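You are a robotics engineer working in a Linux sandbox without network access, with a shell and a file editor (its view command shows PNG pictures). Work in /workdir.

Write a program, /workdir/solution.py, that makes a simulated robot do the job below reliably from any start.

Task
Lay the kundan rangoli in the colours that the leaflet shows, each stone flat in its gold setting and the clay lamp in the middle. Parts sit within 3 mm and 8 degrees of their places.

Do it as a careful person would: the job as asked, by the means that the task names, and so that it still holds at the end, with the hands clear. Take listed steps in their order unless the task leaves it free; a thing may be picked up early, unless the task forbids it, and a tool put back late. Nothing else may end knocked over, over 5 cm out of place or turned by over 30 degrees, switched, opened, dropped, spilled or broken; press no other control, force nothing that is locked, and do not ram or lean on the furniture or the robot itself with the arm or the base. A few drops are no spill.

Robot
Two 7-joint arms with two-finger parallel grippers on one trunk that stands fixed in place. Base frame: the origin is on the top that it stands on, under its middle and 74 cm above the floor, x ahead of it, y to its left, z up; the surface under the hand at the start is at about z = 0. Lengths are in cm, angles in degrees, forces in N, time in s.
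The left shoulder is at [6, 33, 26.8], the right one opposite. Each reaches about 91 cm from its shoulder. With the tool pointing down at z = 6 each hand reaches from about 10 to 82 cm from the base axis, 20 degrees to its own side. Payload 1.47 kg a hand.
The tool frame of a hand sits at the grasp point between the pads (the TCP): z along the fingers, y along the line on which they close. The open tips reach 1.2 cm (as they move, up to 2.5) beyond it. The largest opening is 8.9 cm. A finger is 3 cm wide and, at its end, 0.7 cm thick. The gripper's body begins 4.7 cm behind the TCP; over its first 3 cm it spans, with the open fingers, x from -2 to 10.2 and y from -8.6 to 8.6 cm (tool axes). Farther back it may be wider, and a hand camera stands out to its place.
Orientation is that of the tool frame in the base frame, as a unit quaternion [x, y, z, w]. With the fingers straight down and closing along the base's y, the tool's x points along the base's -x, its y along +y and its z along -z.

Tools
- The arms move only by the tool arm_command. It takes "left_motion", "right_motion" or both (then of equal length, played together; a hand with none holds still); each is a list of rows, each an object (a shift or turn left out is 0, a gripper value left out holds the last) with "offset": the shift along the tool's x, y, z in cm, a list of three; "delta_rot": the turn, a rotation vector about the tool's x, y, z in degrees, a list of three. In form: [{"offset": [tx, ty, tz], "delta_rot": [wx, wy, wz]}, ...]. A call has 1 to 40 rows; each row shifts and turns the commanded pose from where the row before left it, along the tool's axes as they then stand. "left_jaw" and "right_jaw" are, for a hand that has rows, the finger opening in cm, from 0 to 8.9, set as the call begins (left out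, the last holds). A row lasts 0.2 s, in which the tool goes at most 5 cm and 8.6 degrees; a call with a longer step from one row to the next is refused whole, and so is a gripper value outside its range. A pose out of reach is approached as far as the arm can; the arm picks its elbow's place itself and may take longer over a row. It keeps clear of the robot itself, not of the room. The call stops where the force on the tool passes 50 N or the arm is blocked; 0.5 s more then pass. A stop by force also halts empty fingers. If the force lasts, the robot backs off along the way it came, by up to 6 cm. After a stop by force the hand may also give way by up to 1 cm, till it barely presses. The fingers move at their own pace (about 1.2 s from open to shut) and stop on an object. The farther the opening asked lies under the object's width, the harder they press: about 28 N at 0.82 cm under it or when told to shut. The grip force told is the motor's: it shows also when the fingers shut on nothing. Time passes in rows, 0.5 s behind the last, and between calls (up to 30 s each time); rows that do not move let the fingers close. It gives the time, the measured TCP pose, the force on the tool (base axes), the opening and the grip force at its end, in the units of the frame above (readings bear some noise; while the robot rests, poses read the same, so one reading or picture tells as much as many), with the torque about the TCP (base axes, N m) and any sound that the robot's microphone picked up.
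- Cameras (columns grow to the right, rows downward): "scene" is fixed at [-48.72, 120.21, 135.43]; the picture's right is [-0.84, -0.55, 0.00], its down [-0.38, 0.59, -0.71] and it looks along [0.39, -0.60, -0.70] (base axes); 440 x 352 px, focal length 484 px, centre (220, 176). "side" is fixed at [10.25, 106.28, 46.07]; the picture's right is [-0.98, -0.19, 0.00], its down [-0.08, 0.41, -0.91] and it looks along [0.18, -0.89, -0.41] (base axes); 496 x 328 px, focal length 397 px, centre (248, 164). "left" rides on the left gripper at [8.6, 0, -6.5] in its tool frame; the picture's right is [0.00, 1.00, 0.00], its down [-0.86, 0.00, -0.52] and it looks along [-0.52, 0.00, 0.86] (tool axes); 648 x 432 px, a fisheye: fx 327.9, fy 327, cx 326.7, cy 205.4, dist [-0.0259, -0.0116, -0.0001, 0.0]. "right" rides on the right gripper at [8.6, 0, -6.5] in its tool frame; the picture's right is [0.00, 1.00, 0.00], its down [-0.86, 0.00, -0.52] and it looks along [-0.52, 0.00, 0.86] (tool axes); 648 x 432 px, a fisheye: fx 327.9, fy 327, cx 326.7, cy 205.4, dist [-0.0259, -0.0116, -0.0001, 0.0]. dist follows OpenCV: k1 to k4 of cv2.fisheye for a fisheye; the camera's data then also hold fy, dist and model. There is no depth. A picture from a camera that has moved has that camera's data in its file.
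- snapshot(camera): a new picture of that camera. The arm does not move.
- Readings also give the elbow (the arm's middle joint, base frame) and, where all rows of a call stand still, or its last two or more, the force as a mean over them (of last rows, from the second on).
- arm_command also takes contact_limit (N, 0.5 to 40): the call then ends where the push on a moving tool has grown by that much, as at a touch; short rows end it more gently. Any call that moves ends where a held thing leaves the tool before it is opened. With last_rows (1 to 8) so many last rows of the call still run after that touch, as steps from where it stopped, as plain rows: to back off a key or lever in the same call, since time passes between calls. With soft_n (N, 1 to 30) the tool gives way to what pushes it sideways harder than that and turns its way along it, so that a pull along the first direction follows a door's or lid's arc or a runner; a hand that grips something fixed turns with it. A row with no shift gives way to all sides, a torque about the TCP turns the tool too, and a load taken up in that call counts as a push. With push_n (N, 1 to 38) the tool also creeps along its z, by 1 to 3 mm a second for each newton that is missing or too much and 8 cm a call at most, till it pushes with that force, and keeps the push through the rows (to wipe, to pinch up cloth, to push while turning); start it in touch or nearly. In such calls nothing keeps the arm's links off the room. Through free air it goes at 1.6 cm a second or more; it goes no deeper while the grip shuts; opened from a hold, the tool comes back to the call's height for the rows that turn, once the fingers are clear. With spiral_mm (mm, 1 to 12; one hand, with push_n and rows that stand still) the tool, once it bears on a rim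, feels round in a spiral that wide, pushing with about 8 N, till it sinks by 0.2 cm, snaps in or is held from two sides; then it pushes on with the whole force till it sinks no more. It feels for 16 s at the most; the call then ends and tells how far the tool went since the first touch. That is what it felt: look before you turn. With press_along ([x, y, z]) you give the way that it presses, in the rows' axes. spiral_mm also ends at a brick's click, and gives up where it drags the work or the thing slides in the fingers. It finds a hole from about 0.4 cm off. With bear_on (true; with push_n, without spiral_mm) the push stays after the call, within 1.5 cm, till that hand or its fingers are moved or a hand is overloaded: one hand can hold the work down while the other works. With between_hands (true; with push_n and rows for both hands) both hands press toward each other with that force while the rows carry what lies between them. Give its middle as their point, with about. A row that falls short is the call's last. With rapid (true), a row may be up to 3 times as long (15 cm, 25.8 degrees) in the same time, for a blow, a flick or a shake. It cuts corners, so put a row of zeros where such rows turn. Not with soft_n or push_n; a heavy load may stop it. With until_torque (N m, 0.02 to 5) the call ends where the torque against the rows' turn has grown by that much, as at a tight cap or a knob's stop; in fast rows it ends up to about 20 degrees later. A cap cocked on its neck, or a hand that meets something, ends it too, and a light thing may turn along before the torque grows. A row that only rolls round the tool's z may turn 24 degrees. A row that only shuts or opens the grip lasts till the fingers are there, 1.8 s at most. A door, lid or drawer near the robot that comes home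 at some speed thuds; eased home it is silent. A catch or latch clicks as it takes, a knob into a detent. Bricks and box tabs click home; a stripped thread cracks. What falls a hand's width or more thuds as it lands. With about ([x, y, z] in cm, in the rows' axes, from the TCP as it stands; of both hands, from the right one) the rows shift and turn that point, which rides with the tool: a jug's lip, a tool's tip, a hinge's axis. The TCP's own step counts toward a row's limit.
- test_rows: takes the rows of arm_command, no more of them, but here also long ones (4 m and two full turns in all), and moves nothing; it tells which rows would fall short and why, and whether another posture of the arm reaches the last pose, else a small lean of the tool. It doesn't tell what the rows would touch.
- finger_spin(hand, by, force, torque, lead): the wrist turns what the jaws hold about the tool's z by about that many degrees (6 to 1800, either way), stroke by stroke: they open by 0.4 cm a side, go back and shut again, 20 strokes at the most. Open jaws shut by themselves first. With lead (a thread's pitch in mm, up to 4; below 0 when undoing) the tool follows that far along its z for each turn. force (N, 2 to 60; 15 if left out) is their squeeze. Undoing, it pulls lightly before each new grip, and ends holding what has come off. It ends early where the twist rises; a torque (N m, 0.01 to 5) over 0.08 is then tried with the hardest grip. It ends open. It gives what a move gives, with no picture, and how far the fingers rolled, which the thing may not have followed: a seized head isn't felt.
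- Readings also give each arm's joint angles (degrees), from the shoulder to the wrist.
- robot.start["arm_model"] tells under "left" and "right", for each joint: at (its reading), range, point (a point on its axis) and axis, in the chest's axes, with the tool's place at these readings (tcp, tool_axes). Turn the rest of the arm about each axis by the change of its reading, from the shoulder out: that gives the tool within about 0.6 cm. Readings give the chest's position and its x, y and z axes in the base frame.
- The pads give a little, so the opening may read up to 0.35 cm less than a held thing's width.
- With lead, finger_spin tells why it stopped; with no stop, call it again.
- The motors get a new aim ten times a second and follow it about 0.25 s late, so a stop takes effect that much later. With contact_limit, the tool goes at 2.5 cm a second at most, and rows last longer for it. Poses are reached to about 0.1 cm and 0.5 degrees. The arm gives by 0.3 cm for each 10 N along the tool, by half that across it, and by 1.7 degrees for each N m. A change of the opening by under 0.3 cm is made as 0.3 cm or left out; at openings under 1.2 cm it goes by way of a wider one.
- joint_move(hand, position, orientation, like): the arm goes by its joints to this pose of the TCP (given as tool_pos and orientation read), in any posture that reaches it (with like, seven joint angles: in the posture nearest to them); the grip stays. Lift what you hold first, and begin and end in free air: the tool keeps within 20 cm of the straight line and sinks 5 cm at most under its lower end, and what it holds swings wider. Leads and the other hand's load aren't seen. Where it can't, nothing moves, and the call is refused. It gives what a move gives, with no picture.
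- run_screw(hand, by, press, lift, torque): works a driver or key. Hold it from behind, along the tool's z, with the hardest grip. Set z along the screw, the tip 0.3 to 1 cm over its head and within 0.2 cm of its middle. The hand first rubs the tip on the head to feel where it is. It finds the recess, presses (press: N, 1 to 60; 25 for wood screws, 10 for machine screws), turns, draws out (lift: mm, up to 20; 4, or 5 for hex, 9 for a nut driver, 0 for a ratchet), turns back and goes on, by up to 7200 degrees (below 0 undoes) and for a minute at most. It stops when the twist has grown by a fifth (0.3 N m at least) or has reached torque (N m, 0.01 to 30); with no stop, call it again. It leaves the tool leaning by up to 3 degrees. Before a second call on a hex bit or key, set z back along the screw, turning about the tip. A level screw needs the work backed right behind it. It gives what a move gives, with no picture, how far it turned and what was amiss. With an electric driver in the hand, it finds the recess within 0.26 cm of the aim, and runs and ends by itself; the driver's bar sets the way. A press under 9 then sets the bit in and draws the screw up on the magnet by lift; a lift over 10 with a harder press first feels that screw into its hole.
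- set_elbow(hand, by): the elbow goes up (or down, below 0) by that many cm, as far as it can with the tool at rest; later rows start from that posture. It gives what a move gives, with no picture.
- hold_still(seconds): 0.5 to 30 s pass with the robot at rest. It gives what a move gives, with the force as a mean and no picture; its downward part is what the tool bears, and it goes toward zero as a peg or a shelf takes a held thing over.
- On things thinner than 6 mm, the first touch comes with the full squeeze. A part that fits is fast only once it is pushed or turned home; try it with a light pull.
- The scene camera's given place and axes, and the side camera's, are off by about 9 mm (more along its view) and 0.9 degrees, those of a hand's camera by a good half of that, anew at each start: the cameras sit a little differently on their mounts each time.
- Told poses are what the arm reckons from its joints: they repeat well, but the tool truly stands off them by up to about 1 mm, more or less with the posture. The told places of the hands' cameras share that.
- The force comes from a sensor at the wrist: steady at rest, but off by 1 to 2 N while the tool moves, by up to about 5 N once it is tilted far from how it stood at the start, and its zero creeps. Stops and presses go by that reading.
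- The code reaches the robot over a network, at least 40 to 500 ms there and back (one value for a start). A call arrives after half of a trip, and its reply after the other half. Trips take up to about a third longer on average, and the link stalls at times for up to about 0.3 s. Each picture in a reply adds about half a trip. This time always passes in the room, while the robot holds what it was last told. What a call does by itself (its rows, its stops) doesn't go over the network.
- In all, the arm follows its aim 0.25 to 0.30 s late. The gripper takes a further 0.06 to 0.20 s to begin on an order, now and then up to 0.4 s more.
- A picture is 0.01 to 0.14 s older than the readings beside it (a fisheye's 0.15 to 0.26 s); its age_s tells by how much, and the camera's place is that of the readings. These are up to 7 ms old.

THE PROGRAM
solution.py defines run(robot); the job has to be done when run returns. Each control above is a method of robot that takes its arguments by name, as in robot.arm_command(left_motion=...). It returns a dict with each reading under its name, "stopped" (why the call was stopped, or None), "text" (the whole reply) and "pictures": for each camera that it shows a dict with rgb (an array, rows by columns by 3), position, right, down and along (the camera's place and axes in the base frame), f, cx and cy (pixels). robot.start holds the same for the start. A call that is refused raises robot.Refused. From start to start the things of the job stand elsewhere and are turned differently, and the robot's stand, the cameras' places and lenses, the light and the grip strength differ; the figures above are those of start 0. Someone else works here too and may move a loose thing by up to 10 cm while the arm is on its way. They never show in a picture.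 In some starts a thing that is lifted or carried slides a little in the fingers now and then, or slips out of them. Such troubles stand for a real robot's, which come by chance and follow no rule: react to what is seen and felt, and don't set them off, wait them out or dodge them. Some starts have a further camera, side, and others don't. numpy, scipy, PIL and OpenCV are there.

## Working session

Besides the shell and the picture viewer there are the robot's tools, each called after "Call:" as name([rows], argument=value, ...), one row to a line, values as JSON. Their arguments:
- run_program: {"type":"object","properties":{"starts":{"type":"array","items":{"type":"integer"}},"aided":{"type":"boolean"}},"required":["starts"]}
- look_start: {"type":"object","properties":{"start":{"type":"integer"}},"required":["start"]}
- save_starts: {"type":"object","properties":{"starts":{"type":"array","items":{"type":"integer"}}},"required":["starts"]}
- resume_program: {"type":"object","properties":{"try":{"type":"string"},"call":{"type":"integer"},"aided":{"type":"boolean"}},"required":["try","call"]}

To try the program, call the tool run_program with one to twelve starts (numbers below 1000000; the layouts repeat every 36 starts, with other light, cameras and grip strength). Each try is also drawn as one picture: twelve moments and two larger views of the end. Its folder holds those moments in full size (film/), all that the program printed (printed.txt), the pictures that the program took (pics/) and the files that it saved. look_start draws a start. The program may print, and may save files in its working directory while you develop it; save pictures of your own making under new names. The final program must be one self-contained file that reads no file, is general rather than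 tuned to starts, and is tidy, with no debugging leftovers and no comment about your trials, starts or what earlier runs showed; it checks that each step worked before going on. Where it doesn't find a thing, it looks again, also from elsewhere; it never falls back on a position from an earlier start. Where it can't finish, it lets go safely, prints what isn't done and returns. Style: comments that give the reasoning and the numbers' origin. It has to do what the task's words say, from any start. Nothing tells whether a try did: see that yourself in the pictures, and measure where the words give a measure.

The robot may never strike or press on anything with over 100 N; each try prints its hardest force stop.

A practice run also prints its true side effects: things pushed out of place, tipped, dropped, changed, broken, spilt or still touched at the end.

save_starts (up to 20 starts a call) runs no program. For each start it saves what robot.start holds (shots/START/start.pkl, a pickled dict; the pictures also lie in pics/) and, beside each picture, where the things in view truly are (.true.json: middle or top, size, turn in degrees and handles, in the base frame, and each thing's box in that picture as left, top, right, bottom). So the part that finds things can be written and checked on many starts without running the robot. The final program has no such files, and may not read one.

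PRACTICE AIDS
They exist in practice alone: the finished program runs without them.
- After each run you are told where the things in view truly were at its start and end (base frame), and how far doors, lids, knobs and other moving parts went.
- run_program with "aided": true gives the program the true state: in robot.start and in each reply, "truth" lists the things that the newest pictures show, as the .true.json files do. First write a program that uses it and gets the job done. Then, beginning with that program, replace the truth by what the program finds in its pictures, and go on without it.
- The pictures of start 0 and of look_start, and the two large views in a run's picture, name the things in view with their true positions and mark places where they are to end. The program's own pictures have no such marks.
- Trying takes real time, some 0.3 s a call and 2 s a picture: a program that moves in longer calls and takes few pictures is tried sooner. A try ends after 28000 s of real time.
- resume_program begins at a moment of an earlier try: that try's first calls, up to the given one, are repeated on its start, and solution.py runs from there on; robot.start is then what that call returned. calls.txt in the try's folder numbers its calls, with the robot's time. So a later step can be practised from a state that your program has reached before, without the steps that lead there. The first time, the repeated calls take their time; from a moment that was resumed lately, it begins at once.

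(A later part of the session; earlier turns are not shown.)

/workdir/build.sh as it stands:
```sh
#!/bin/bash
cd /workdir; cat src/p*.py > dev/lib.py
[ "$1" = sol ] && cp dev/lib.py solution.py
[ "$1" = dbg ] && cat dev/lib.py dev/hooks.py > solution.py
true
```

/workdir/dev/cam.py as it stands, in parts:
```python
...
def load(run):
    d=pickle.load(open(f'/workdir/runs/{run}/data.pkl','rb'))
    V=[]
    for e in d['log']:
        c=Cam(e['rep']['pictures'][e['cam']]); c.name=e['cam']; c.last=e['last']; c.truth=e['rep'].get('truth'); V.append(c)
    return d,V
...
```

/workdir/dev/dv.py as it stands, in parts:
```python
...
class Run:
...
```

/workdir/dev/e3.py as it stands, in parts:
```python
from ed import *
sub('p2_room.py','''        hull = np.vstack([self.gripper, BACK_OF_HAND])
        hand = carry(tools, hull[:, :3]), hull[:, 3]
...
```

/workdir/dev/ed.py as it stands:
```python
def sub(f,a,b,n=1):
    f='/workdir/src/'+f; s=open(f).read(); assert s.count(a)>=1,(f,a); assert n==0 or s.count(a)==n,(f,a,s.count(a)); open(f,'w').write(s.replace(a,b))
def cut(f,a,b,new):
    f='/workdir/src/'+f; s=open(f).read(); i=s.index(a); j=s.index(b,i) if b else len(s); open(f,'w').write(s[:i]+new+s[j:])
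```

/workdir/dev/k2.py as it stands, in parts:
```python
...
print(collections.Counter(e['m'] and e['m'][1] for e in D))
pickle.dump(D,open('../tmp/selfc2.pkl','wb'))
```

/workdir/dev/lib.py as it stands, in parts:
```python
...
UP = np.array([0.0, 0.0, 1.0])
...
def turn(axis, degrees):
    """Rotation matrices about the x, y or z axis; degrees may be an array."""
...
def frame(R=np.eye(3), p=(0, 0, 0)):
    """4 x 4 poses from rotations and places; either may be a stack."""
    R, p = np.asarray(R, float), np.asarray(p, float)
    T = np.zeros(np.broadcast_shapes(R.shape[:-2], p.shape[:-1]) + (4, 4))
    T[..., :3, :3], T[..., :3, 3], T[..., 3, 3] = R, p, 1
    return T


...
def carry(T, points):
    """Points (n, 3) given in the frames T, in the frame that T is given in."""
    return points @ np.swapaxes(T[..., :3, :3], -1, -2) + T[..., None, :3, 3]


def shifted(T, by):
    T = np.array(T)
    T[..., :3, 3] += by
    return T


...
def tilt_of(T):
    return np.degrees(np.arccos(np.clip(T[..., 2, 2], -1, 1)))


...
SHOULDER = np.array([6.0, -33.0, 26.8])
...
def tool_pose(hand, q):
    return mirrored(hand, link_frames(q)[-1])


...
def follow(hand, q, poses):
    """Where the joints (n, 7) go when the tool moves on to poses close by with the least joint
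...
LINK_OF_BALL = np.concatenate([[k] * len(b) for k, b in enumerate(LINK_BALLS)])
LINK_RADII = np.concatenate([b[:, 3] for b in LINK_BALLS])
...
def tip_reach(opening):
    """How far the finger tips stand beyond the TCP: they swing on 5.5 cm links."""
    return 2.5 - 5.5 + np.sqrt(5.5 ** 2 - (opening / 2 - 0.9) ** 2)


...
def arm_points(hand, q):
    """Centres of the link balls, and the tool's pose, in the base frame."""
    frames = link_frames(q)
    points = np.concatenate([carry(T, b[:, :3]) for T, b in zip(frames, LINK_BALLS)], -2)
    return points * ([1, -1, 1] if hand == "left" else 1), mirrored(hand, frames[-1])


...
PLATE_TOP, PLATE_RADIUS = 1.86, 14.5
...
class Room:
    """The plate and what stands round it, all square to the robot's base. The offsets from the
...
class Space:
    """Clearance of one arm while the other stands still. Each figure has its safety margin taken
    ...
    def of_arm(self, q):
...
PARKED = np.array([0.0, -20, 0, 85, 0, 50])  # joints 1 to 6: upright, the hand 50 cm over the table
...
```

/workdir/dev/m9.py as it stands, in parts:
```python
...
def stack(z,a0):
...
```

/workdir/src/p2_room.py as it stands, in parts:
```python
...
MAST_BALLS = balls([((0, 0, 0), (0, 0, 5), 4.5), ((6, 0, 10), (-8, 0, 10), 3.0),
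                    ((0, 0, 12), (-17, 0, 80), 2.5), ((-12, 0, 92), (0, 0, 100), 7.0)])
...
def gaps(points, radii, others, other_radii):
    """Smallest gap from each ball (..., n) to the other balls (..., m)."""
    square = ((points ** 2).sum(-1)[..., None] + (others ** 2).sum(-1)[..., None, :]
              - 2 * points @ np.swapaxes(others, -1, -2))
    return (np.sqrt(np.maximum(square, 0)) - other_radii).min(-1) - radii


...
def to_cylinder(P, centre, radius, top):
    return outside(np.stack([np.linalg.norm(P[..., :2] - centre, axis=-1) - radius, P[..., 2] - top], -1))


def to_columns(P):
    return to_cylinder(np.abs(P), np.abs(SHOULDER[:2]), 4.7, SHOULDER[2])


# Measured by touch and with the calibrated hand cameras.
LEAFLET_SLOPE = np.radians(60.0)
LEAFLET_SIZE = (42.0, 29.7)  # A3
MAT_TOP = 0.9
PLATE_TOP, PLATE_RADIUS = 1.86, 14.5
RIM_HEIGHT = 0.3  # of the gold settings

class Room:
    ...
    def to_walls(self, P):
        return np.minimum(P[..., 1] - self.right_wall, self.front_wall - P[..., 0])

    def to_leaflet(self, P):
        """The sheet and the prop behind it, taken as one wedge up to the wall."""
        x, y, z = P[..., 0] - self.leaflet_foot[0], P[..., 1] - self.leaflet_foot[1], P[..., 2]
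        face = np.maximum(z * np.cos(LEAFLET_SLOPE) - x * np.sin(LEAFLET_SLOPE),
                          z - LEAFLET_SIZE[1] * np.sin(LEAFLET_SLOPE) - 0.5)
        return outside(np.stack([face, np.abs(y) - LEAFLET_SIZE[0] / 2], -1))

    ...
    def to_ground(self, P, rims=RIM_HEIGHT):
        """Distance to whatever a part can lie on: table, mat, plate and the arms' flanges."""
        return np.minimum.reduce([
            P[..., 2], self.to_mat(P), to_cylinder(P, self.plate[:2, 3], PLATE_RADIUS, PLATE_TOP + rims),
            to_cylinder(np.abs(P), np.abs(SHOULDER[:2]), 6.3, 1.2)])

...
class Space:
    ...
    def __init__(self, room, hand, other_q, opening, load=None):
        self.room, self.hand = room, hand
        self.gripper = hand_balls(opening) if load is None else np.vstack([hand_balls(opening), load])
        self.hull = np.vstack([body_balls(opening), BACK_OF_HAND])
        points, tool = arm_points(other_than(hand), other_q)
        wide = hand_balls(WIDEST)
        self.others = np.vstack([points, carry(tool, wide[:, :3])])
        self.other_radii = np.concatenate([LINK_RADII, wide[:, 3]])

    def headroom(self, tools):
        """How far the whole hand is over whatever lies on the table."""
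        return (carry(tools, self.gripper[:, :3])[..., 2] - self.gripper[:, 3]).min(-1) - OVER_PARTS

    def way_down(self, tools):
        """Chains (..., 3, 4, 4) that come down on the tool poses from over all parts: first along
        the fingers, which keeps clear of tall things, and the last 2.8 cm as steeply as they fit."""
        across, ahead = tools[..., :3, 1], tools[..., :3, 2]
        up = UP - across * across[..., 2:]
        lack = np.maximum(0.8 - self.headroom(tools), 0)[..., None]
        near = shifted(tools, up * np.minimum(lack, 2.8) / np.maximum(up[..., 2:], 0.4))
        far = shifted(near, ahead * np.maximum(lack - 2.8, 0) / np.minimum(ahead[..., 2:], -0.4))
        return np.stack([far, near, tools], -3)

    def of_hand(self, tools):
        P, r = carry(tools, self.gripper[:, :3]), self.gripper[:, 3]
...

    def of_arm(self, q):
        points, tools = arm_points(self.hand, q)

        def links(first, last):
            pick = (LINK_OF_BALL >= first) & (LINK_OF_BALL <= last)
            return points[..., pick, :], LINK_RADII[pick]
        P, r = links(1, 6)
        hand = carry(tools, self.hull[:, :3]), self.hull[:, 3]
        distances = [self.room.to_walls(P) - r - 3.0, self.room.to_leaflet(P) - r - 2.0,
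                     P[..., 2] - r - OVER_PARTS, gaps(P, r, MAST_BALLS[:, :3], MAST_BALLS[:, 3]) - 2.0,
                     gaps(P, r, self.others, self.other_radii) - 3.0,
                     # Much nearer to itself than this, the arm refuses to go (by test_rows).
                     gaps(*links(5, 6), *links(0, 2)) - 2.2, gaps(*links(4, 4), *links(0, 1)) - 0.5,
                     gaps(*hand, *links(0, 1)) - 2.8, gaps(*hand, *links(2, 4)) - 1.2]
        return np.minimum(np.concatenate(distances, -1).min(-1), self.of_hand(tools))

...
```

```bash
cd /workdir && cat > dev/k3.py <<'E'
from dv import *
from scipy.spatial.transform import Slerp
D=[e for e in pickle.load(open('../tmp/selfc2.pkl','rb')) if e['m'] and 'body' in e['m'][1] and int(e['m'][0])>1]
col=np.array([6,33.,0])
q=np.array([e['q'] for e in D]); T=np.array([e['T'] for e in D]); A=np.array([e['A'] for e in D])
B=A.copy()
for k,e in enumerate(D): B[k,:3,3]=col+turn('z',e['a'])[:,0]*e['r']+[0,0,e['z']]
for S,G in ((T,A),(A,B)):
    rv=Rotation.from_matrix(np.swapaxes(S[:,:3,:3],1,2)@G[:,:3,:3]).as_rotvec()
    for s in np.linspace(0,1,16)[1:]:
        P=frame(S[:,:3,:3]@Rotation.from_rotvec(rv*s).as_matrix(),S[:,:3,3]+s*(G-S)[:,:3,3])
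        q,miss=follow('left',q,P)
for k,e in enumerate(D): e['qq']=q[k]; e['B']=B[k]; e['miss']=miss[k]
pickle.dump(D,open('../tmp/selfc3.pkl','wb'))
print(len(D),miss.max())
E
cat > dev/k4.py <<'E'
from dv import *
import collections
D=pickle.load(open('../tmp/selfc3.pkl','rb'))
room=Room(frame(p=[34.5,-3,PLATE_TOP]))
tab=collections.defaultdict(dict); F=[]
for e in D:
    sp=Space(room,'left',np.append(PARKED,0),e['opening'])
    f=sp.of_arm(e['qq']); F.append(f)
    tab[(e['inboard'],e['pitch'],e['y'],e['roll'],e['z'])][(e['a'],e['opening'])]='%.1f'%f
cols=list(dict.fromkeys((e['a'],e['opening']) for e in D))
print(' '*22,' '.join('%5d'%c[0] for c in cols))
for k,v in tab.items(): print('%-22s'%(k,),' '.join('%5s'%v.get(c,'') for c in cols))
print(np.percentile(F,[0,5,25,50,75,95,100]))
E
cd dev; python3 k3.py; python3 k4.py
```

```text
509 0.010477092818603628
                         -90   -60   -45   -30   -15     0    15    30    45    60    90   120    30    30     0
(0, -40, 0, 0, 7)        0.5   1.0   1.3   1.4   1.5   1.4   1.4   1.4   1.3   0.9   0.1   0.9   1.7  -0.2  -0.7
(0, -40, 35, 0, 3)      -0.3   0.5   0.8   1.0   1.2   1.1   0.9   0.7   0.3  -0.3  -0.7  -2.6   0.5   0.9   1.8
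(0, -40, 35, 0, 7)       0.3   1.1   1.4   1.8   2.0   1.9   1.8   1.5   1.2   0.7  -0.2  -2.1   1.7   1.1   1.9
(0, -28, 0, 0, 7)       -1.5  -1.0  -0.7  -0.5  -0.4  -0.5  -0.5  -0.5  -0.7  -1.0  -1.8  -0.6  -0.3  -1.9  -2.4
(0, -28, 35, 0, 3)      -1.6  -0.8  -0.4  -0.2  -0.0  -0.1  -0.3  -0.6  -1.0  -1.6  -2.0  -2.8  -1.1  -0.3   0.5
(0, -28, 35, 0, 7)      -0.3   0.5   0.8   1.1   1.2   1.2   1.0   0.9   0.5   0.0  -0.7  -2.4   0.4   0.7   1.5
(0, -16, 0, 0, 3)       -2.9  -2.9  -2.9  -2.9  -2.2  -2.2  -2.2  -2.2  -2.2  -2.9  -2.9        -2.2  -2.2  -2.3
(0, -16, 0, 0, 7)       -2.8  -2.8  -2.5  -2.4  -2.2  -2.2  -2.2  -2.2  -2.2  -2.4  -2.9  -4.5  -2.2  -2.2  -2.2
(0, -16, 35, 0, 3)      -1.1  -1.8  -1.8  -1.4  -1.4  -1.1  -1.8  -1.8  -1.8  -1.4  -1.1  -1.8  -1.8  -1.4  -0.9
(0, -16, 35, 0, 7)      -1.9  -1.2  -0.8  -0.6  -0.4  -0.4  -0.6  -0.8  -1.3  -1.7  -2.3  -2.3  -1.3  -0.9  -0.1
(0, -16, -35, 0, 7)     -1.8  -1.7  -1.3  -0.8  -0.5  -0.4  -0.5  -0.5  -0.7  -1.3  -2.0  -1.9  -1.3   0.1  -0.1
(0, -40, 0, 0, 12)      -0.1  -0.2   0.0   0.3   0.4   0.4   0.4   0.5   0.5   0.3  -0.2  -0.4   0.8  -1.6  -1.7
(0, 0, 90, 0, 3)        -0.9  -0.6  -0.4  -0.6  -0.4  -0.6  -0.5  -0.6  -0.4  -0.5  -0.6  -0.6  -0.6  -0.6  -1.0
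(0, 0, -90, 0, 3)        0.3   0.8   0.7   0.9   0.7   0.7   0.7   0.7   0.7   0.8   0.7  -3.0   0.7   0.5   0.5
(0, 0, 90, 24, 3)       -1.9  -1.6  -1.2  -0.9  -0.8  -0.8  -0.9  -0.9  -1.2  -1.4  -2.0  -1.3  -1.1   0.1   0.3
(0, 0, -90, -24, 3)     -1.9  -1.6  -1.2  -0.9  -0.8  -0.8  -0.9  -0.9  -1.2  -1.4  -2.0  -1.3  -1.0   0.0   0.3
(1, 32, 0, 0, 3)        -2.4  -2.5  -2.1  -1.9  -1.7  -1.6  -1.5  -1.6  -1.7  -1.8  -2.4  -2.5  -1.6  -1.6  -1.6
(1, 32, 0, 0, 8)        -1.9  -2.0  -2.0  -2.0  -2.0  -2.0  -2.0  -2.0  -2.0  -2.0  -2.0  -2.0  -2.0  -2.0  -2.0
(1, 32, 40, 0, 3)       -1.6  -1.9  -1.5  -1.2  -1.0  -1.0  -1.1  -1.0  -1.0  -1.1  -1.6  -3.1  -1.0  -1.0  -0.2
(1, 32, 40, 0, 8)       -1.4  -1.1  -0.7  -0.4  -0.2  -0.2  -0.3  -0.5  -0.9  -1.2  -2.0  -2.7  -1.1  -0.5   0.2
(1, 56, 40, 0, 3)       -0.5   0.4   0.9   1.2   1.3   1.5   1.3   1.2   0.8   0.3  -0.8  -2.7   1.0   1.1   1.9
(1, 56, 40, 0, 8)       -0.1   0.9   1.3   1.6   1.9   1.9   1.8   1.5   1.2   0.8  -0.1  -2.3   1.6   1.1   1.8
(0, -40, 0, 0, 3)             -0.5  -0.2  -0.0   0.1  -0.0  -0.0  -0.0  -0.2  -0.6  -1.4  -0.2   0.1  -0.9  -1.3
(0, -40, -35, 0, 3)           -0.2   0.4   0.7   1.0   1.1   1.1   1.1   0.8   0.4  -0.4  -0.4   0.6   1.8   1.8
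(0, -40, -35, 0, 7)            0.8   1.2   1.5   1.9   1.9   1.9   1.8   1.5   1.1   0.2   0.7   1.7   2.0   1.9
(0, -28, 0, 0, 3)             -2.3  -2.0  -1.8  -1.6  -1.8  -1.8  -1.8  -2.0  -2.4  -3.2  -2.0  -1.7  -2.7  -3.1
(0, -28, -35, 0, 3)           -1.5  -0.9  -0.6  -0.2  -0.1  -0.1  -0.1  -0.4  -0.9  -1.7  -1.8  -0.9   0.6   0.5
(0, -28, -35, 0, 7)            0.0   0.6   0.9   1.1   1.2   1.2   1.1   0.9   0.4  -0.4  -0.1   0.4   1.6   1.5
(0, -16, -35, 0, 3)           -1.8  -1.8  -1.8  -1.4  -1.4  -1.4  -1.4  -1.8  -1.8  -1.8  -1.8  -1.8  -0.8  -0.9
(1, 32, -40, 0, 3)            -1.7  -1.4  -1.2  -1.0  -1.0  -1.0  -1.1  -1.4  -1.7  -2.3  -1.7  -1.1  -0.2  -0.2
(1, 32, -40, 0, 8)            -1.4  -0.9  -0.6  -0.3  -0.2  -0.3  -0.4  -0.7  -1.0  -1.9  -1.5  -1.1   0.2   0.2
(1, 56, 0, 0, 3)               0.6   1.1   1.3   1.4   1.4   1.4   1.4   1.2   0.8  -0.1   0.7   1.0   0.2  -0.1
(1, 56, 0, 0, 8)               1.3   1.6   1.8   1.9   1.8   1.9   1.8   1.6   1.4   0.5   0.9   1.6   0.3  -0.1
(1, 56, -40, 0, 3)                   0.7   1.1   1.3   1.5   1.4   1.3   1.0   0.6  -0.3   0.0   1.0   1.9   1.8
(1, 56, -40, 0, 8)                   1.2   1.5   1.8   1.9   1.8   1.6   1.3   1.0   0.0   0.7   1.4   1.9   1.8
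[-4.48 -2.37 -1.57 -0.45  0.79  1.77  2.  ]
```

```bash
cd /workdir && cat > dev/k5.py <<'E'
from dv import *
from scipy.optimize import least_squares
D=pickle.load(open('../tmp/selfc3.pkl','rb'))
old=pickle.load(open('../tmp/selfc.pkl','rb'))
S=[(e['qq'],e['opening'],e) for e in D]
print(old[0][1][1].shape,len(old[0]), set(o[0] for o in old))
S+=[((o[1][0]+o[2][0])/2,3.6,None) for o in old if 'body' in o[0]]
Q=np.array([s[0] for s in S]); W=np.array([s[1] for s in S])
pts,tools=arm_points('right',Q)
tools=tools.copy(); 
def links(a,b):
    p=(LINK_OF_BALL>=a)&(LINK_OF_BALL<=b); return pts[:,p],LINK_RADII[p]
def local(P): return P-[6,-33,0]
def finger(x):
    # spheres: y out, z back
    out=[]
    for s in (1,-1):
        out.append(np.stack([0*W,s*(W/2+x[0]),tip_reach(W)-x[1]],1))
    return carry(tools,np.stack(out,1))
sel=np.array([s[2] is not None and s[2]['pitch'] in (-40,-28,56) and -70<s[2]['a']<70 and s[2]['z']<9 for s in S])
def res(x):
    F=local(finger(x[4:]))
    return (np.linalg.norm(F-x[:3],axis=-1).min(1)-x[3])
r=least_squares(lambda x:res(x)[sel],[1.3,0,5,8,.4,.6],loss='soft_l1',f_scale=.1); print(r.x,np.percentile(res(r.x)[sel],[0,5,25,50,75,95,100]))
print('all',np.percentile(res(r.x),[0,5,25,50,75,95,100]))
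import collections
tab=collections.defaultdict(dict)
for s,f in zip(S,res(r.x)):
    e=s[2]
    if e: tab[(e['inboard'],e['pitch'],e['y'],e['roll'],e['z'])][(e['a'],e['opening'])]='%.1f'%f
cols=list(dict.fromkeys((e['a'],e['opening']) for e in D))
print(' '*22,' '.join('%4d'%c[0] for c in cols))
for k,v in sorted(tab.items()): print('%-22s'%(k,),' '.join('%4s'%v.get(c,'') for c in cols))
E
cd dev; python3 k5.py
```

```text
(4, 4) 3 {'joint 4, 7 at its end (1 is at the shoulder)', 'joint 2, 4 at its end (1 is at the shoulder)', "the arm would meet the robot's body"}
[1.66 0.   5.57 8.58 0.35 1.02] [-0.32 -0.19 -0.06  0.    0.06  0.22  0.43]
all [-0.76 -0.27 -0.04  0.19  2.09  6.88 12.07]
                        -90  -60  -45  -30  -15    0   15   30   45   60   90  120   30   30    0
(0, -40, -35, 0, 3)         -0.1  0.0 -0.0  0.0 -0.0 -0.0  0.1 -0.0 -0.1 -0.1  0.7 -0.1  0.3  0.4
(0, -40, -35, 0, 7)          0.1  0.1  0.0  0.1 -0.0 -0.1 -0.0 -0.0 -0.1 -0.2  1.1 -0.1  0.2  0.2
(0, -40, 0, 0, 3)           -0.2 -0.1 -0.2 -0.2 -0.2 -0.2 -0.2 -0.1 -0.3 -0.2  1.6 -0.3  0.1  0.1
(0, -40, 0, 0, 7)       0.3  0.0  0.0 -0.0  0.0 -0.0 -0.1 -0.0  0.0 -0.1 -0.0  2.0 -0.1 -0.0 -0.2
(0, -40, 0, 0, 12)      1.3  0.6  0.5  0.6  0.6  0.7  0.6  0.7  0.9  0.9  1.3  1.9  0.7  1.0  1.2
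(0, -40, 35, 0, 3)      0.0 -0.0 -0.0 -0.0  0.0 -0.0 -0.1 -0.0 -0.0 -0.1  0.2  2.1 -0.2  0.2  0.4
(0, -40, 35, 0, 7)     -0.2 -0.1 -0.1 -0.1  0.1 -0.0 -0.0  0.0  0.1 -0.0  0.0  2.1 -0.0  0.1  0.2
(0, -28, -35, 0, 3)          0.0  0.1  0.1  0.1  0.1  0.0  0.1  0.0 -0.1 -0.0  0.6  0.0  0.2  0.2
(0, -28, -35, 0, 7)          0.1  0.2  0.2  0.1  0.1  0.0  0.0  0.0 -0.2 -0.1  1.0 -0.1  0.2  0.3
(0, -28, 0, 0, 3)            0.0  0.0 -0.0  0.1  0.0 -0.1 -0.0  0.0 -0.1 -0.1  1.8 -0.1  0.0  0.0
(0, -28, 0, 0, 7)       0.3 -0.1 -0.0 -0.0  0.0 -0.0 -0.1 -0.0 -0.0 -0.1 -0.0  2.0 -0.0 -0.0 -0.2
(0, -28, 35, 0, 3)      0.1  0.0  0.0  0.0  0.1  0.1  0.0  0.1  0.0 -0.1  0.4  2.2 -0.0  0.1  0.2
(0, -28, 35, 0, 7)     -0.0 -0.1 -0.1  0.0  0.0  0.1  0.0  0.2  0.1  0.1  0.2  2.2  0.0  0.2  0.3
(0, -16, -35, 0, 3)          1.1  0.8  0.4  0.5  0.3  0.3  0.4  0.3  0.6  1.3  2.1  0.7  0.1  0.1
(0, -16, -35, 0, 7)     0.7 -0.1 -0.1 -0.0  0.0 -0.0 -0.2 -0.1 -0.1 -0.3 -0.2  0.7 -0.2  0.1  0.1
(0, -16, 0, 0, 3)       2.0  1.3  1.0  0.8  1.3  1.4  1.3  1.4  1.6  1.3  2.0       1.3  2.0  2.0
(0, -16, 0, 0, 7)       0.9  0.1  0.1  0.0  0.1  0.2  0.1  0.2  0.4  0.5  0.8  2.0  0.0  1.3  1.5
(0, -16, 35, 0, 3)      1.9  0.6  0.3  0.4  0.3  0.6  0.2  0.4  0.8  1.4  2.5  4.1  0.8  0.3  0.1
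(0, -16, 35, 0, 7)     -0.1 -0.2 -0.2 -0.2 -0.1 -0.0 -0.1 -0.0 -0.1 -0.1  0.3  2.7 -0.1 -0.0  0.1
(0, 0, -90, -24, 3)     0.2 -0.4 -0.3 -0.3 -0.4 -0.4 -0.5 -0.3 -0.3 -0.2  0.2  1.5  0.7 -0.8 -0.7
(0, 0, -90, 0, 3)       7.3  6.5  6.1  6.0  5.6  5.6  5.6  5.8  6.1  6.5  7.3  8.0  7.0  3.4  3.1
(0, 0, 90, 0, 3)        7.2  6.4  6.1  5.8  5.6  5.6  5.6  5.8  6.1  6.5  7.3  8.0  7.0  3.3  2.8
(0, 0, 90, 24, 3)       0.2 -0.4 -0.3 -0.3 -0.4 -0.4 -0.5 -0.3 -0.3 -0.2  0.2  1.5  0.7 -0.7 -0.7
(1, 32, -40, 0, 3)           0.3  0.2  0.1  0.0 -0.1 -0.1 -0.1 -0.2 -0.2  0.1  1.3  0.6 -0.0  0.1
(1, 32, -40, 0, 8)          -0.1 -0.1 -0.1 -0.1 -0.1 -0.2 -0.2 -0.3 -0.3 -0.3  0.9 -0.3  0.1  0.2
(1, 32, 0, 0, 3)        2.6  1.7  1.7  1.8  1.9  2.0  2.1  2.1  2.2  2.3  2.6  3.3  1.9  2.9  3.0
(1, 32, 0, 0, 8)        2.4  1.5  1.2  0.9  0.9  0.9  0.9  1.0  1.2  1.5  2.3  3.1  0.7  2.3  2.4
(1, 32, 40, 0, 3)       0.7 -0.3 -0.2 -0.2 -0.1 -0.1 -0.0  0.3  0.6  0.9  1.2  1.9  0.8 -0.1  0.1
(1, 32, 40, 0, 8)       0.2 -0.4 -0.3 -0.2 -0.1 -0.1 -0.1 -0.0 -0.1  0.0  0.2  1.9 -0.2  0.1  0.2
(1, 56, -40, 0, 3)               -0.0  0.1  0.0  0.1  0.0  0.0 -0.0 -0.1 -0.2  0.9 -0.2  0.3  0.3
(1, 56, -40, 0, 8)                0.0  0.0 -0.0 -0.0 -0.1 -0.1 -0.2 -0.2 -0.3  1.1 -0.3  0.2  0.2
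(1, 56, 0, 0, 3)            -0.2 -0.1 -0.1  0.0  0.1  0.0  0.1  0.0  0.0 -0.2  1.8 -0.2  0.1  0.0
(1, 56, 0, 0, 8)            -0.1 -0.0 -0.0  0.0 -0.0  0.0 -0.0 -0.0  0.1 -0.0  2.0 -0.1 -0.0 -0.1
(1, 56, 40, 0, 3)      -0.4 -0.3 -0.1 -0.1 -0.1  0.1  0.0  0.2  0.1  0.1 -0.1  1.8 -0.1  0.3  0.4
(1, 56, 40, 0, 8)      -0.4 -0.3 -0.2 -0.1 -0.0 -0.0 -0.0  0.0  0.0  0.0  0.0  1.8 -0.1  0.2  0.2
```

```bash
cd /workdir && grep -h "REFUSED\|OFF [0-9]" runs/016_start*/log.txt | cut -c1-230 | head -40; grep -h SETBACK runs/016_start{0,7,24}/log.txt | cut -c1-200
```

```text
[ 136  320]     REFUSED joint_move it found no way there; nothing moved [ 35.1 -19.3 -31.3 155.1 104.7 -15.5  73.5] [ 39.  -9. -18. 149.  -5.  40.  54.]
[ 137  320]     REFUSED joint_move it found no way there; nothing moved [ 35.1 -19.3 -31.3 155.1 104.7 -15.5  73.5] [ 37. -14. -25. 152.  50.  12.  64.]
[ 139  324]     REFUSED joint_move it found no way there; nothing moved [ 33.2 -17.2 -26.7 153.9  88.4  -5.8  69.1] [ 37. -14. -25. 152.  50.  12.  64.]
[ 440 1034]     joint_move left at [44.91 40.22 10.88] w 3.46 F [0.6, 0.1, 0.9]   OFF 14 [ 35.  18.  -2. 114.  -6.  64. -17.] [ -5.  -3.  -6. 142.  -0.  41. -50.] [  9.  -3. -19. 142.  -1.  41. -50.]
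[ 442 1038]     joint_move left at [44.81 45.71 10.87] w 3.46 F [0.6, 0.1, 0.3]   OFF 12 [  9.  -3. -19. 142.  -1.  41. -50.] [-10.  -1.  -8. 140.  -0.  41.  62.] [  1.  -1. -19. 140.  -1.  41.  63.]
[ 449 1056]     joint_move left at [45.21 23.14 10.52] w 2.48 F [0.4, 0.0, -0.1]   OFF 33 [  2.   1. -17. 138.   1.  41.  14.] [ -18.   -1.   32.  141.    1.   40. -114.] [  16.   -1.   -1.  141.   -0.   40. -113.]
[  77  158]     REFUSED joint_move it found no way there; nothing moved [ 63.8 -23.4 -38.6 155.1  99.9 -17.5 -15.9] [ 53. -16.  -9. 156.  -4.  40.  78.]
[  78  158]     REFUSED joint_move it found no way there; nothing moved [ 63.8 -23.4 -38.6 155.1  99.9 -17.5 -15.9] [ 57. -18. -19. 156.  30.  21.  47.]
[  79  158]     REFUSED joint_move it found no way there; nothing moved [ 63.8 -23.4 -38.6 155.1  99.9 -17.5 -15.9] [ 59. -20. -25. 155.  53.   8.  26.]
[  95  185]     joint_move right at [14.2   2.68  9.68] w 4.32 F [0.3, -0.1, -0.2]   OFF 15 [ 59.  -9.  17. 139.   3.  50.  14.] [ 73.  -3.   2. 143.   6.  47.  30.] [ 57.  -3.  17. 142.   8.  47.  29.]
[ 272  563]     joint_move left at [29.13 -3.7  10.29] w 2.52 F [0.4, 0.2, 0.5]   OFF 12 [ 47.   6. -11. 132.   2.  42.  70.] [ 66.   4.  -9. 135.   1.  41.  30.] [ 55.   4.   3. 134.   0.  41.  30.]
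[ 303  621]     joint_move right at [ 41.57 -50.16   9.99] w 3.53 F [0.4, 0.0, -0.3]   OFF 15 [-32.  -9.   3. 148.   1.  40.  70.] [-15.  -2. -11. 143.  -1.  39.  62.] [-30.  -2.   4. 143.   0.  40.  61.]
[   8   16]     joint_move left at [30.62 -0.14  8.69] w 8.88 F [0.1, -1.2, -0.2]   OFF 12 [ 52.   6.   2. 130.  -1.  44. 134.] [ 59.  -2.  -6. 150.   3.  20. -10.] [ 47.  -2.   7. 150.   5.  20. -11.]
[ 127  237]     REFUSED joint_move it found no way there; nothing moved [   1.7  -19.8   -1.    84.6   -1.    50.3 -153.5] [ -23.  -12.    1.  151.    0.   41. -122.]
[ 176  332]     joint_move left at [38.64  3.49 11.85] w 4.2 F [0.5, 0.2, -0.2]   OFF 13 [  30.   -2.   11.  148.   -7.   18. -162.] [  44.    4.   -2.  132.    0.   44. -138.] [  31.    4.   12.  132.   -1.   44. -137.]
[ 354  685]     joint_move left at [46.06 32.51 10.05] w 3.6 F [0.6, -0.3, -0.4]   OFF 12 [  4.  -4.   2. 144.   0.  41. -34.] [ 10.  -1. -10. 142.  -0.  39.  62.] [ -2.  -1.   2. 142.   0.  39.  61.]
[ 378  734]     REFUSED joint_move it found no way there; nothing moved [ 31.8 -25.7 -18.3 162.4 107.9 -15.2  38.6] [ 35. -25.   1. 163.   1.  42. -58.]
[ 379  734]     REFUSED joint_move it found no way there; nothing moved [ 31.8 -25.7 -18.3 162.4 107.9 -15.2  38.6] [ 33. -25.  -9. 163.  54.  13. -10.]
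[ 381  736]     REFUSED joint_move it found no way there; nothing moved [ 31.9 -25.6 -14.5 162.6  90.   -5.9  23.1] [ 33. -25.  -9. 163.  54.  13. -10.]
[ 382  736]     REFUSED joint_move it found no way there; nothing moved [ 31.9 -25.6 -14.5 162.6  90.   -5.9  23.1] [ 33. -25. -11. 163.  66.   7.   1.]
[ 383  736]     REFUSED joint_move it found no way there; nothing moved [ 31.9 -25.6 -14.5 162.6  90.   -5.9  23.1] [  7.  -5.  -1. 145.  -0.  40.   6.]
[ 384  736]     REFUSED joint_move it found no way there; nothing moved [ 31.9 -25.6 -14.5 162.6  90.   -5.9  23.1] [ 19. -15.  -8. 154.  45.  17.  15.]
[ 385  736]     REFUSED joint_move it found no way there; nothing moved [ 31.9 -25.6 -14.5 162.6  90.   -5.9  23.1] [ 24. -19. -10. 157.  60.   9.  17.]
[ 437  850]     REFUSED joint_move it found no way there; nothing moved [ 63.7 -14.4 -31.6 146.5 105.1 -15.2   8.6] [ 38.   8.   4. 130.  -1.  43.  70.]
[ 438  850]     REFUSED joint_move it found no way there; nothing moved [ 63.7 -14.4 -31.6 146.5 105.1 -15.2   8.6] [ 51.  -3. -14. 138.  52.  14.  39.]
[ 440  852]     REFUSED joint_move it found no way there; nothing moved [ 61.3 -10.6 -27.2 143.2  89.5  -6.3  16.7] [ 51.  -3. -14. 138.  52.  14.  39.]
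[ 492  960]     REFUSED joint_move it found no way there; nothing moved [ 94.  -24.1 -16.6 162.5 157.7 -41.   93.3] [ 82. -23.  -8. 140.  30.  41. 159.]
[ 494  963]     REFUSED joint_move it found no way there; nothing moved [ 90.6 -23.8 -14.  155.1 115.4 -14.5 115.4] [ 82. -23.  -8. 140.  30.  41. 159.]
[ 495  963]     REFUSED joint_move it found no way there; nothing moved [ 90.6 -23.8 -14.  155.1 115.4 -14.5 115.4] [ 86. -23. -11. 148.  73.  13. 137.]
[ 564 1103]     REFUSED joint_move it found no way there; nothing moved [ -0.7 -20.    0.6  85.1   0.1  49.9 150.5] [ -6. -12.   0. 151.   0.  41.  94.]
[  50  108]   !! SETBACK the blue diamond is no longer where it was (fit 0.00)
[  64  142]   !! SETBACK the clay lamp has moved in the fingers (fit 0.68)
[  76  134]   !! SETBACK the red drop is not where it was measured (fit 0.18)
[ 120  221]   !! SETBACK no free grasp on the red drop (fit 0.27)
[ 124  232]   !! SETBACK the red drop is no longer where it was (fit 0.27)
[ 137  258]   !! SETBACK the green drop is not in the fingers (fit 0.59)
[ 153  281]   !! SETBACK the green drop has moved in the fingers (fit 0.59)
[ 213  397]   !! SETBACK the green drop is not in the fingers (fit 0.49)
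[ 227  421]   !! SETBACK the green drop is not in the fingers (fit 0.78)
[ 311  595]   !! SETBACK the fingers did not get down to the blue diamond (fit 0.86)
[ 382  736]   !! SETBACK a move was refused: it found no way there; nothing moved (fit 0.83)
[ 444  856]   !! SETBACK the blue diamond has moved in the fingers (fit 0.62)
[ 183  371]   !! SETBACK the red drop has moved in the fingers (fit 0.70)
[ 257  527]   !! SETBACK the orange diamond has moved in the fingers (fit 0.50)
[ 311  636]   !! SETBACK the orange diamond has moved in the fingers (fit 0.66)
[ 328  675]   !! SETBACK the blue diamond has moved in the fingers (fit 0.49)
```

```bash
cd /workdir && cat > dev/k6.py <<'E'
from dv import *
import re
for name in ('016_start0','016_start24','016_start7'):
    R=Run(name)
    for l in open(R.dir+'/log.txt'):
        if 'REFUSED' in l:
            a,b=[np.array(x.split(),float) for x in re.findall(r'\[([^\]]*)\]',l)[1:3]]
            n=int(l[1:5]); hand=[e for e in R.log if e[0]=='move' and e[1]>n][0][2]
            sp=Space(R.room,hand,np.append(PARKED,0),3.5); q=np.linspace(a,b,9); T=tool_pose(hand,q)
            print(n,hand,T[0,:3,3].round(),T[-1,:3,3].round(),'tilt',(180-tilt_of(T[[0,4,8]])).round(),'free',sp.of_arm(q).round(1)[::2],'minz',T[:,2,3].min().round(1))
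R=Run('016_start7')
for e in R.log:
    if e[0]=='move' and 370<e[1]<392: print(e[1],e[2],e[3].round(),e[4].round(),e[5].round(),tool_pose(e[2],e[5])[:3,3].round())
E
cd dev; python3 k6.py;  grep -n -B6 -A2 "did not get down" ../runs/016_start7/log.txt | cut -c1-250
```

```text
136 left [44. 41. 15.] [40. 20. 10.] tilt [37. 36.  1.] free [7.1 7.1 6.9 7.1 7.1] minz 10.4
137 left [44. 41. 15.] [50. 24. 17.] tilt [37. 42. 36.] free [7.1 7.1 7.1 6.6 6.7] minz 15.1
139 left [49. 36. 17.] [50. 24. 17.] tilt [41. 41. 36.] free [7.1 7.1 6.7 6.5 6.7] minz 17.0
77 right [ 45. -26.  16.] [ 29. -10.  10.] tilt [39. 38.  0.] free [7.1 7.1 7.1 7.1 7.1] minz 10.4
78 right [ 45. -26.  16.] [36. -6. 15.] tilt [39. 43. 28.] free [7.1 7.1 7.1 7.1 7.1] minz 15.4
79 right [ 45. -26.  16.] [43. -9. 19.] tilt [39. 45. 41.] free [7.1 7.1 7.1 7.1 7.1] minz 16.3
127 left [54. 33. 74.] [38. 46. 11.] tilt [65. 32.  0.] free [7.1 7.1 7.1 7.1 7.1] minz 11.1
378 left [41. 36. 15.] [29. 16. 11.] tilt [37. 37.  0.] free [6.7 6.3 7.1 7.1 7.1] minz 10.6
379 left [41. 36. 15.] [42. 17. 17.] tilt [37. 42. 37.] free [6.7 6.3 6.3 6.6 7.1] minz 14.7
381 left [44. 30. 17.] [42. 17. 17.] tilt [42. 42. 37.] free [6.2 6.2 6.5 6.8 7.1] minz 16.6
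382 left [44. 30. 17.] [44. 21. 17.] tilt [42. 42. 40.] free [6.2 6.2 6.3 6.4 6.6] minz 16.8
383 left [44. 30. 17.] [44. 29. 11.] tilt [42. 32.  0.] free [6.2 7.1 7.1 7.1 5.9] minz 10.5
384 left [44. 30. 17.] [48. 24. 16.] tilt [42. 40. 32.] free [6.2 7.1 7.1 7.1 7.1] minz 16.1
385 left [44. 30. 17.] [48. 25. 18.] tilt [42. 42. 39.] free [6.2 7.  7.1 7.1 7.1] minz 16.8
437 right [ 48. -21.  19.] [40. -3. 10.] tilt [42. 38.  1.] free [7.1 7.1 7.1 7.1 7.1] minz 10.0
438 right [ 48. -21.  19.] [48. -2. 20.] tilt [42. 46. 38.] free [7.1 7.1 7.1 7.1 7.1] minz 18.8
440 right [ 51. -14.  21.] [48. -2. 20.] tilt [46. 45. 38.] free [7.1 7.1 7.1 7.1 7.1] minz 19.9
492 right [ 15. -20.  10.] [13. 11. 29.] tilt [ 8. 52. 34.] free [2.5 7.1 7.1 5.5 5.2] minz 10.5
494 right [25.  0. 19.] [13. 11. 29.] tilt [42. 54. 34.] free [7.1 7.1 7.1 4.3 5.2] minz 18.5
495 right [25.  0. 19.] [19. 12. 28.] tilt [42. 51. 53.] free [7.1 7.1 7.1 7.1 7.1] minz 18.5
564 left [54. 33. 74.] [41. 37. 11.] tilt [65. 32.  0.] free [7.1 7.1 7.1 7.1 7.1] minz 11.1
371 left [-14. -27.   3. 156.  -9.  59. 134.] [  1. -27.  -8. 158.  47.  26. 118.] [  0. -27.  -7. 158.  47.  26. 118.] [46. 34. 20.]
372 left [  0. -27.  -7. 158.  47.  26. 118.] [ 33. -26. -31. 162. 160. -42.  86.] [ 32. -26. -30. 162. 160. -42.  86.] [21. 36. 10.]
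377 left [ 32. -27. -30. 162. 161. -43.  85.] [ 33. -26. -20. 162. 108. -15.  38.] [ 32. -26. -18. 162. 108. -15.  39.] [41. 36. 15.]
380 left [ 32. -26. -18. 162. 108. -15.  39.] [ 32. -26. -15. 163.  90.  -6.  23.] [ 32. -26. -14. 163.  90.  -6.  23.] [44. 30. 17.]
386 left [ 32. -26. -14. 163.  90.  -6.  23.] [ 26. -21. -12. 159.  70.   4.  19.] [ 27. -21. -12. 159.  69.   4.  20.] [47. 26. 18.]
387 left [ 27. -21. -12. 159.  69.   4.  20.] [ 24. -19. -10. 157.  60.   9.  17.] [ 24. -19. -11. 157.  59.   9.  18.] [48. 25. 18.]
388 left [ 24. -19. -11. 157.  59.   9.  18.] [ 19. -15.  -8. 154.  45.  17.  15.] [ 20. -15.  -9. 154.  45.  17.  14.] [48. 24. 17.]
389 left [ 20. -15.  -9. 154.  45.  17.  14.] [  7.  -5.  -1. 145.  -0.  40.   6.] [ 12.  -5.  -7. 145.  -1.  40.   6.] [44. 29. 10.]
269-[ 300  572]   seated 300 blue diamond 180 off [-0.    0.06  0.  ] turn 0.5 score 0.97 
270-[ 300  572] == handle blue diamond [ 16.4  -28.95   1.  ] setbacks 0 seen 12 True
271-[ 305  582]   lying blue [302, 305] [ 16.36 -29.12   1.04] tilt 0.0 yaw 37.3 face 0 score 0.83 props 0 cpu 0.3 
272-[ 305  582]   grasp left straight tool [ 16.7  -29.1    3.28] tilt 8 open 3.6 cost 51 q [ 50.  46.  39.  81. -22.  62.  94.] cpu 0.2
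273-[ 309  592]   refit 309 [ 16.43 -29.22   1.11] tilt 0.1 yaw 37.4 score 0.86 
274-[ 310  595]     arm_command left at [ 17.02 -29.05   7.69] w 3.6 F [0.3, -0.2, 0.2]  ['left hand out of reach, approached as far as the arm can: row 7 (row 7: the arm would meet'] 
275:[ 311  595]   !! SETBACK the fingers did not get down to the blue diamond (fit 0.86)
276-[ 312  597] == handle orange diamond [ 31.61 -40.96   0.99] setbacks 0 seen 12 True
277-[ 318  607]   lying orange [316, 318] [ 31.65 -41.     1.02] tilt 0.0 yaw -64.7 face 0 score 0.82 props 0 cpu 0.3 
```

```bash
cd /workdir/dev && cat > e4.py <<'E'
from ed import *
sub('p2_room.py','''def to_columns(P):
    return to_cylinder(np.abs(P), np.abs(SHOULDER[:2]), 4.7, SHOULDER[2])
''','''def to_columns(P):
    return to_cylinder(np.abs(P), np.abs(SHOULDER[:2]), 4.7, SHOULDER[2])


def to_feet(tools, opening):
    """How far the finger tips are from a ball round each column's foot, which the robot keeps
    them out of (mapped with test_rows to 0.4 cm)."""
    tips = np.array([[0, s * (opening / 2 + 0.35), tip_reach(opening) - 1.0] for s in (1, -1)])
    return np.linalg.norm(np.abs(carry(tools, tips)) - [7.65, 33.0, 5.6], axis=-1).min(-1) - 8.6
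''')
sub('p2_room.py','''        self.room, self.hand = room, hand
        self.gripper''','''        self.room, self.hand, self.opening = room, hand, opening
        self.gripper''')
cut('p2_room.py','        """Chains (..., 3, 4, 4) that come','        return np.stack([far, near','''        """Chains (..., 3, 4, 4) that come down on the tool poses from over all parts: first along
        the fingers, which keeps clear of tall things, and then as steeply as they fit. The steep
        bit is higher than a stone, except under the bulge of a column's foot."""
        across, ahead = tools[..., :3, 1], tools[..., :3, 2]
        up = UP - across * across[..., 2:]
        lack = np.maximum(0.8 - self.headroom(tools), 0)[..., None]
        steep = np.where(to_feet(tools, self.opening) < 1.6, 0.4, 2.8)[..., None]
        near = shifted(tools, up * np.minimum(lack, steep) / np.maximum(up[..., 2:], 0.4))
        far = shifted(near, ahead * np.maximum(lack - steep, 0) / np.minimum(ahead[..., 2:], -0.4))
''')
cut('p2_room.py','''        return np.minimum.reduce([
            self.room.to_walls(P) - r - 2.0''','    def of_arm','''        room = np.minimum.reduce([
            self.room.to_walls(P) - r - 2.0, self.room.to_leaflet(P) - r - 0.7,
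            gaps(P, r, MAST_BALLS[:, :3], MAST_BALLS[:, 3]) - 0.7, to_columns(P) - r - 1.8,
            gaps(P, r, self.others, self.other_radii) - 1.5]).min(-1)
        return np.minimum(room, to_feet(tools, self.opening) - 0.3)

''')
E
python3 e4.py; cd ..; ./build.sh; cat dev/plan_all.py; cd dev; python3 k4.py | tail -22 | cut -c1-120
```

```text
from dv import *
import json,time
L=pickle.load(open('/workdir/tmp/layouts.pkl','rb'))
SH={'drop':('red','green'),'diam':('orange','blue'),'octa':('pink','yellow')}
class Fake:
    Refused=RuntimeError
    def __init__(s):
        s.start={}
        for h in HANDS:
            q=np.append(PARKED,0); T=tool_pose(h,q); s.start.update({h+'_joint angles':q,h+'_tool_pos':T[:3,3],h+'_orientation':Rotation.from_matrix(T[:3,:3]).as_quat(),h+'_grip_width':4.})
def plate_of(s):
    st=pickle.load(open(f'/workdir/shots/{s}/start.pkl','rb'))
    for h in HANDS:
        P=find_plate(View(st['pictures'][h],Lens()))
        if P is not None: return P[:2,3]
def job_for(xy):
    j=Job(Fake()); j.arms.room=Room(frame(p=[*xy,PLATE_TOP])); j.arms.parked=set(HANDS)
    for k,(shape,r,D) in enumerate(STEPS):
        tints=[t for t in SHAPE_OF if SHAPE_OF[t] is shape]
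        j.settings+=[Setting(shape,r,d,tints[i%len(tints)]) for i,d in enumerate(D)]
    return j
def on_face(sh,face,yaw,c,room):
    n=sh.faces[face]; R=turn('z',yaw)@np.vstack([facing(-n),-n]) if face else turn('z',yaw)
    T=frame(R,c-R@sh.middle); T[2,3]+=room.level_at(c)-carry(T,sh.corners)[:,2].min(); return T
if __name__=='__main__':
  for s in map(int,sys.argv[1:]):
    xy=pickle.load(open('/workdir/tmp/plates.pkl','rb'))[s]; j=job_for(xy); out=[]
    for i,t in enumerate(L[s]):
        tint=SH[t['name'][:4]][i%2]; p=Part(tint,np.array(t['centre'],float),0); face=0 if t['tilt']<60 else 1 if t['tilt']>150 else 2
        p.lies_at(on_face(p.shape,face,t['yaw'],p.place,j.room),face); p.tilt=t['tilt']; j.parts.append(p)
    t0=time.time()
    for p in list(j.parts):
        if 5<p.tilt<60: j.parts.remove(p); continue
        views=0
        for h in j.hands_for(p.place):
            eyes=np.vstack([eyes_round(p.place,10.5,15.5),eyes_round(p.place,12,21)])
            for k in range(2):
                b=j.arms.vantage(h,p.place,eyes)
                if b is None: break
                e=carry(tool_pose(h,b[2]),CAMERA_AT[None])[0]; eyes=eyes[unit(eyes-p.place)@unit(e-p.place)<np.cos(np.radians(42))]; views+=1
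            if views>=2: break
        r=j.plan_grasp(p,True)
        if views<2 or r is None or not r[3] or r[1].cost>45:
            out.append('%s%s t%d v%d %s'%(p.shape.name[:3],p.place[:2].round(),p.tilt,views,r and '%s %s c%.0f tilt%.0f'%(r[0][0],'S' if r[3] else 'aside',r[1].cost,180-tilt_of(r[1].tool))))
        j.parts.remove(p)
    print(s,xy,'%.0fs'%(time.time()-t0),'; '.join(out),flush=True)
(0, 0, 90, 24, 3)       -1.9  -1.6  -1.2  -0.9  -0.8  -0.8  -0.9  -0.9  -1.2  -1.4  -2.0  -1.3  -1.1  -1.0  -1.0
(0, 0, -90, -24, 3)     -1.9  -1.6  -1.2  -0.9  -0.8  -0.8  -0.9  -0.9  -1.2  -1.4  -2.0  -1.3  -1.0  -1.1  -1.0
(1, 32, 0, 0, 3)        -2.4  -2.5  -2.1  -1.9  -1.7  -1.6  -1.5  -1.6  -1.7  -1.8  -2.4  -2.5  -1.6  -1.6  -1.6
(1, 32, 0, 0, 8)        -1.9  -2.0  -2.0  -2.0  -2.0  -2.0  -2.0  -2.0  -2.0  -2.0  -2.0  -2.0  -2.0  -2.0  -2.0
(1, 32, 40, 0, 3)       -1.6  -1.9  -1.5  -1.2  -1.0  -1.0  -1.1  -1.0  -1.0  -1.1  -1.6  -3.1  -1.0  -1.0  -0.2
(1, 32, 40, 0, 8)       -1.4  -1.1  -0.7  -0.5  -0.4  -0.4  -0.4  -0.5  -0.9  -1.2  -2.0  -2.7  -1.1  -0.5  -0.1
(1, 56, 40, 0, 3)       -0.7  -0.6  -0.4  -0.4  -0.4  -0.2  -0.3  -0.1  -0.2  -0.2  -0.8  -2.7  -0.5  -0.0   0.1
(1, 56, 40, 0, 8)       -0.8  -0.6  -0.5  -0.5  -0.4  -0.4  -0.3  -0.3  -0.3  -0.3  -0.3  -2.3  -0.4  -0.2  -0.1
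(0, -40, 0, 0, 3)             -0.5  -0.4  -0.5  -0.5  -0.5  -0.6  -0.5  -0.4  -0.6  -1.4  -0.2  -0.6  -0.9  -1.3
(0, -40, -35, 0, 3)           -0.4  -0.3  -0.3  -0.3  -0.3  -0.3  -0.2  -0.3  -0.4  -0.4  -0.4  -0.5   0.0   0.1
(0, -40, -35, 0, 7)           -0.3  -0.3  -0.3  -0.2  -0.4  -0.4  -0.4  -0.4  -0.5  -0.5   0.7  -0.5  -0.1  -0.1
(0, -28, 0, 0, 3)             -2.3  -2.0  -1.8  -1.6  -1.8  -1.8  -1.8  -2.0  -2.4  -3.2  -2.0  -1.7  -2.7  -3.1
(0, -28, -35, 0, 3)           -1.5  -0.9  -0.6  -0.2  -0.2  -0.3  -0.2  -0.4  -0.9  -1.7  -1.8  -0.9  -0.1  -0.1
(0, -28, -35, 0, 7)           -0.2  -0.1  -0.2  -0.2  -0.3  -0.3  -0.3  -0.3  -0.5  -0.4  -0.1  -0.5  -0.1  -0.1
(0, -16, -35, 0, 3)           -1.8  -1.8  -1.8  -1.4  -1.4  -1.4  -1.4  -1.8  -1.8  -1.8  -1.8  -1.8  -0.8  -0.9
(1, 32, -40, 0, 3)            -1.7  -1.4  -1.2  -1.0  -1.0  -1.0  -1.1  -1.4  -1.7  -2.3  -1.7  -1.1  -0.3  -0.2
(1, 32, -40, 0, 8)            -1.4  -0.9  -0.6  -0.4  -0.4  -0.5  -0.5  -0.7  -1.0  -1.9  -1.5  -1.1  -0.2  -0.1
(1, 56, 0, 0, 3)              -0.5  -0.4  -0.4  -0.3  -0.2  -0.3  -0.2  -0.3  -0.3  -0.5   0.7  -0.5  -0.3  -0.3
(1, 56, 0, 0, 8)              -0.4  -0.3  -0.3  -0.3  -0.3  -0.3  -0.3  -0.3  -0.3  -0.4   0.9  -0.4  -0.4  -0.5
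(1, 56, -40, 0, 3)                  -0.3  -0.2  -0.3  -0.2  -0.3  -0.3  -0.4  -0.4  -0.5   0.0  -0.5  -0.0  -0.0
(1, 56, -40, 0, 8)                  -0.3  -0.3  -0.3  -0.4  -0.5  -0.5  -0.5  -0.5  -0.7   0.7  -0.7  -0.1  -0.1
[-4.48 -2.37 -1.57 -0.54 -0.32  0.22  0.9 ]
```

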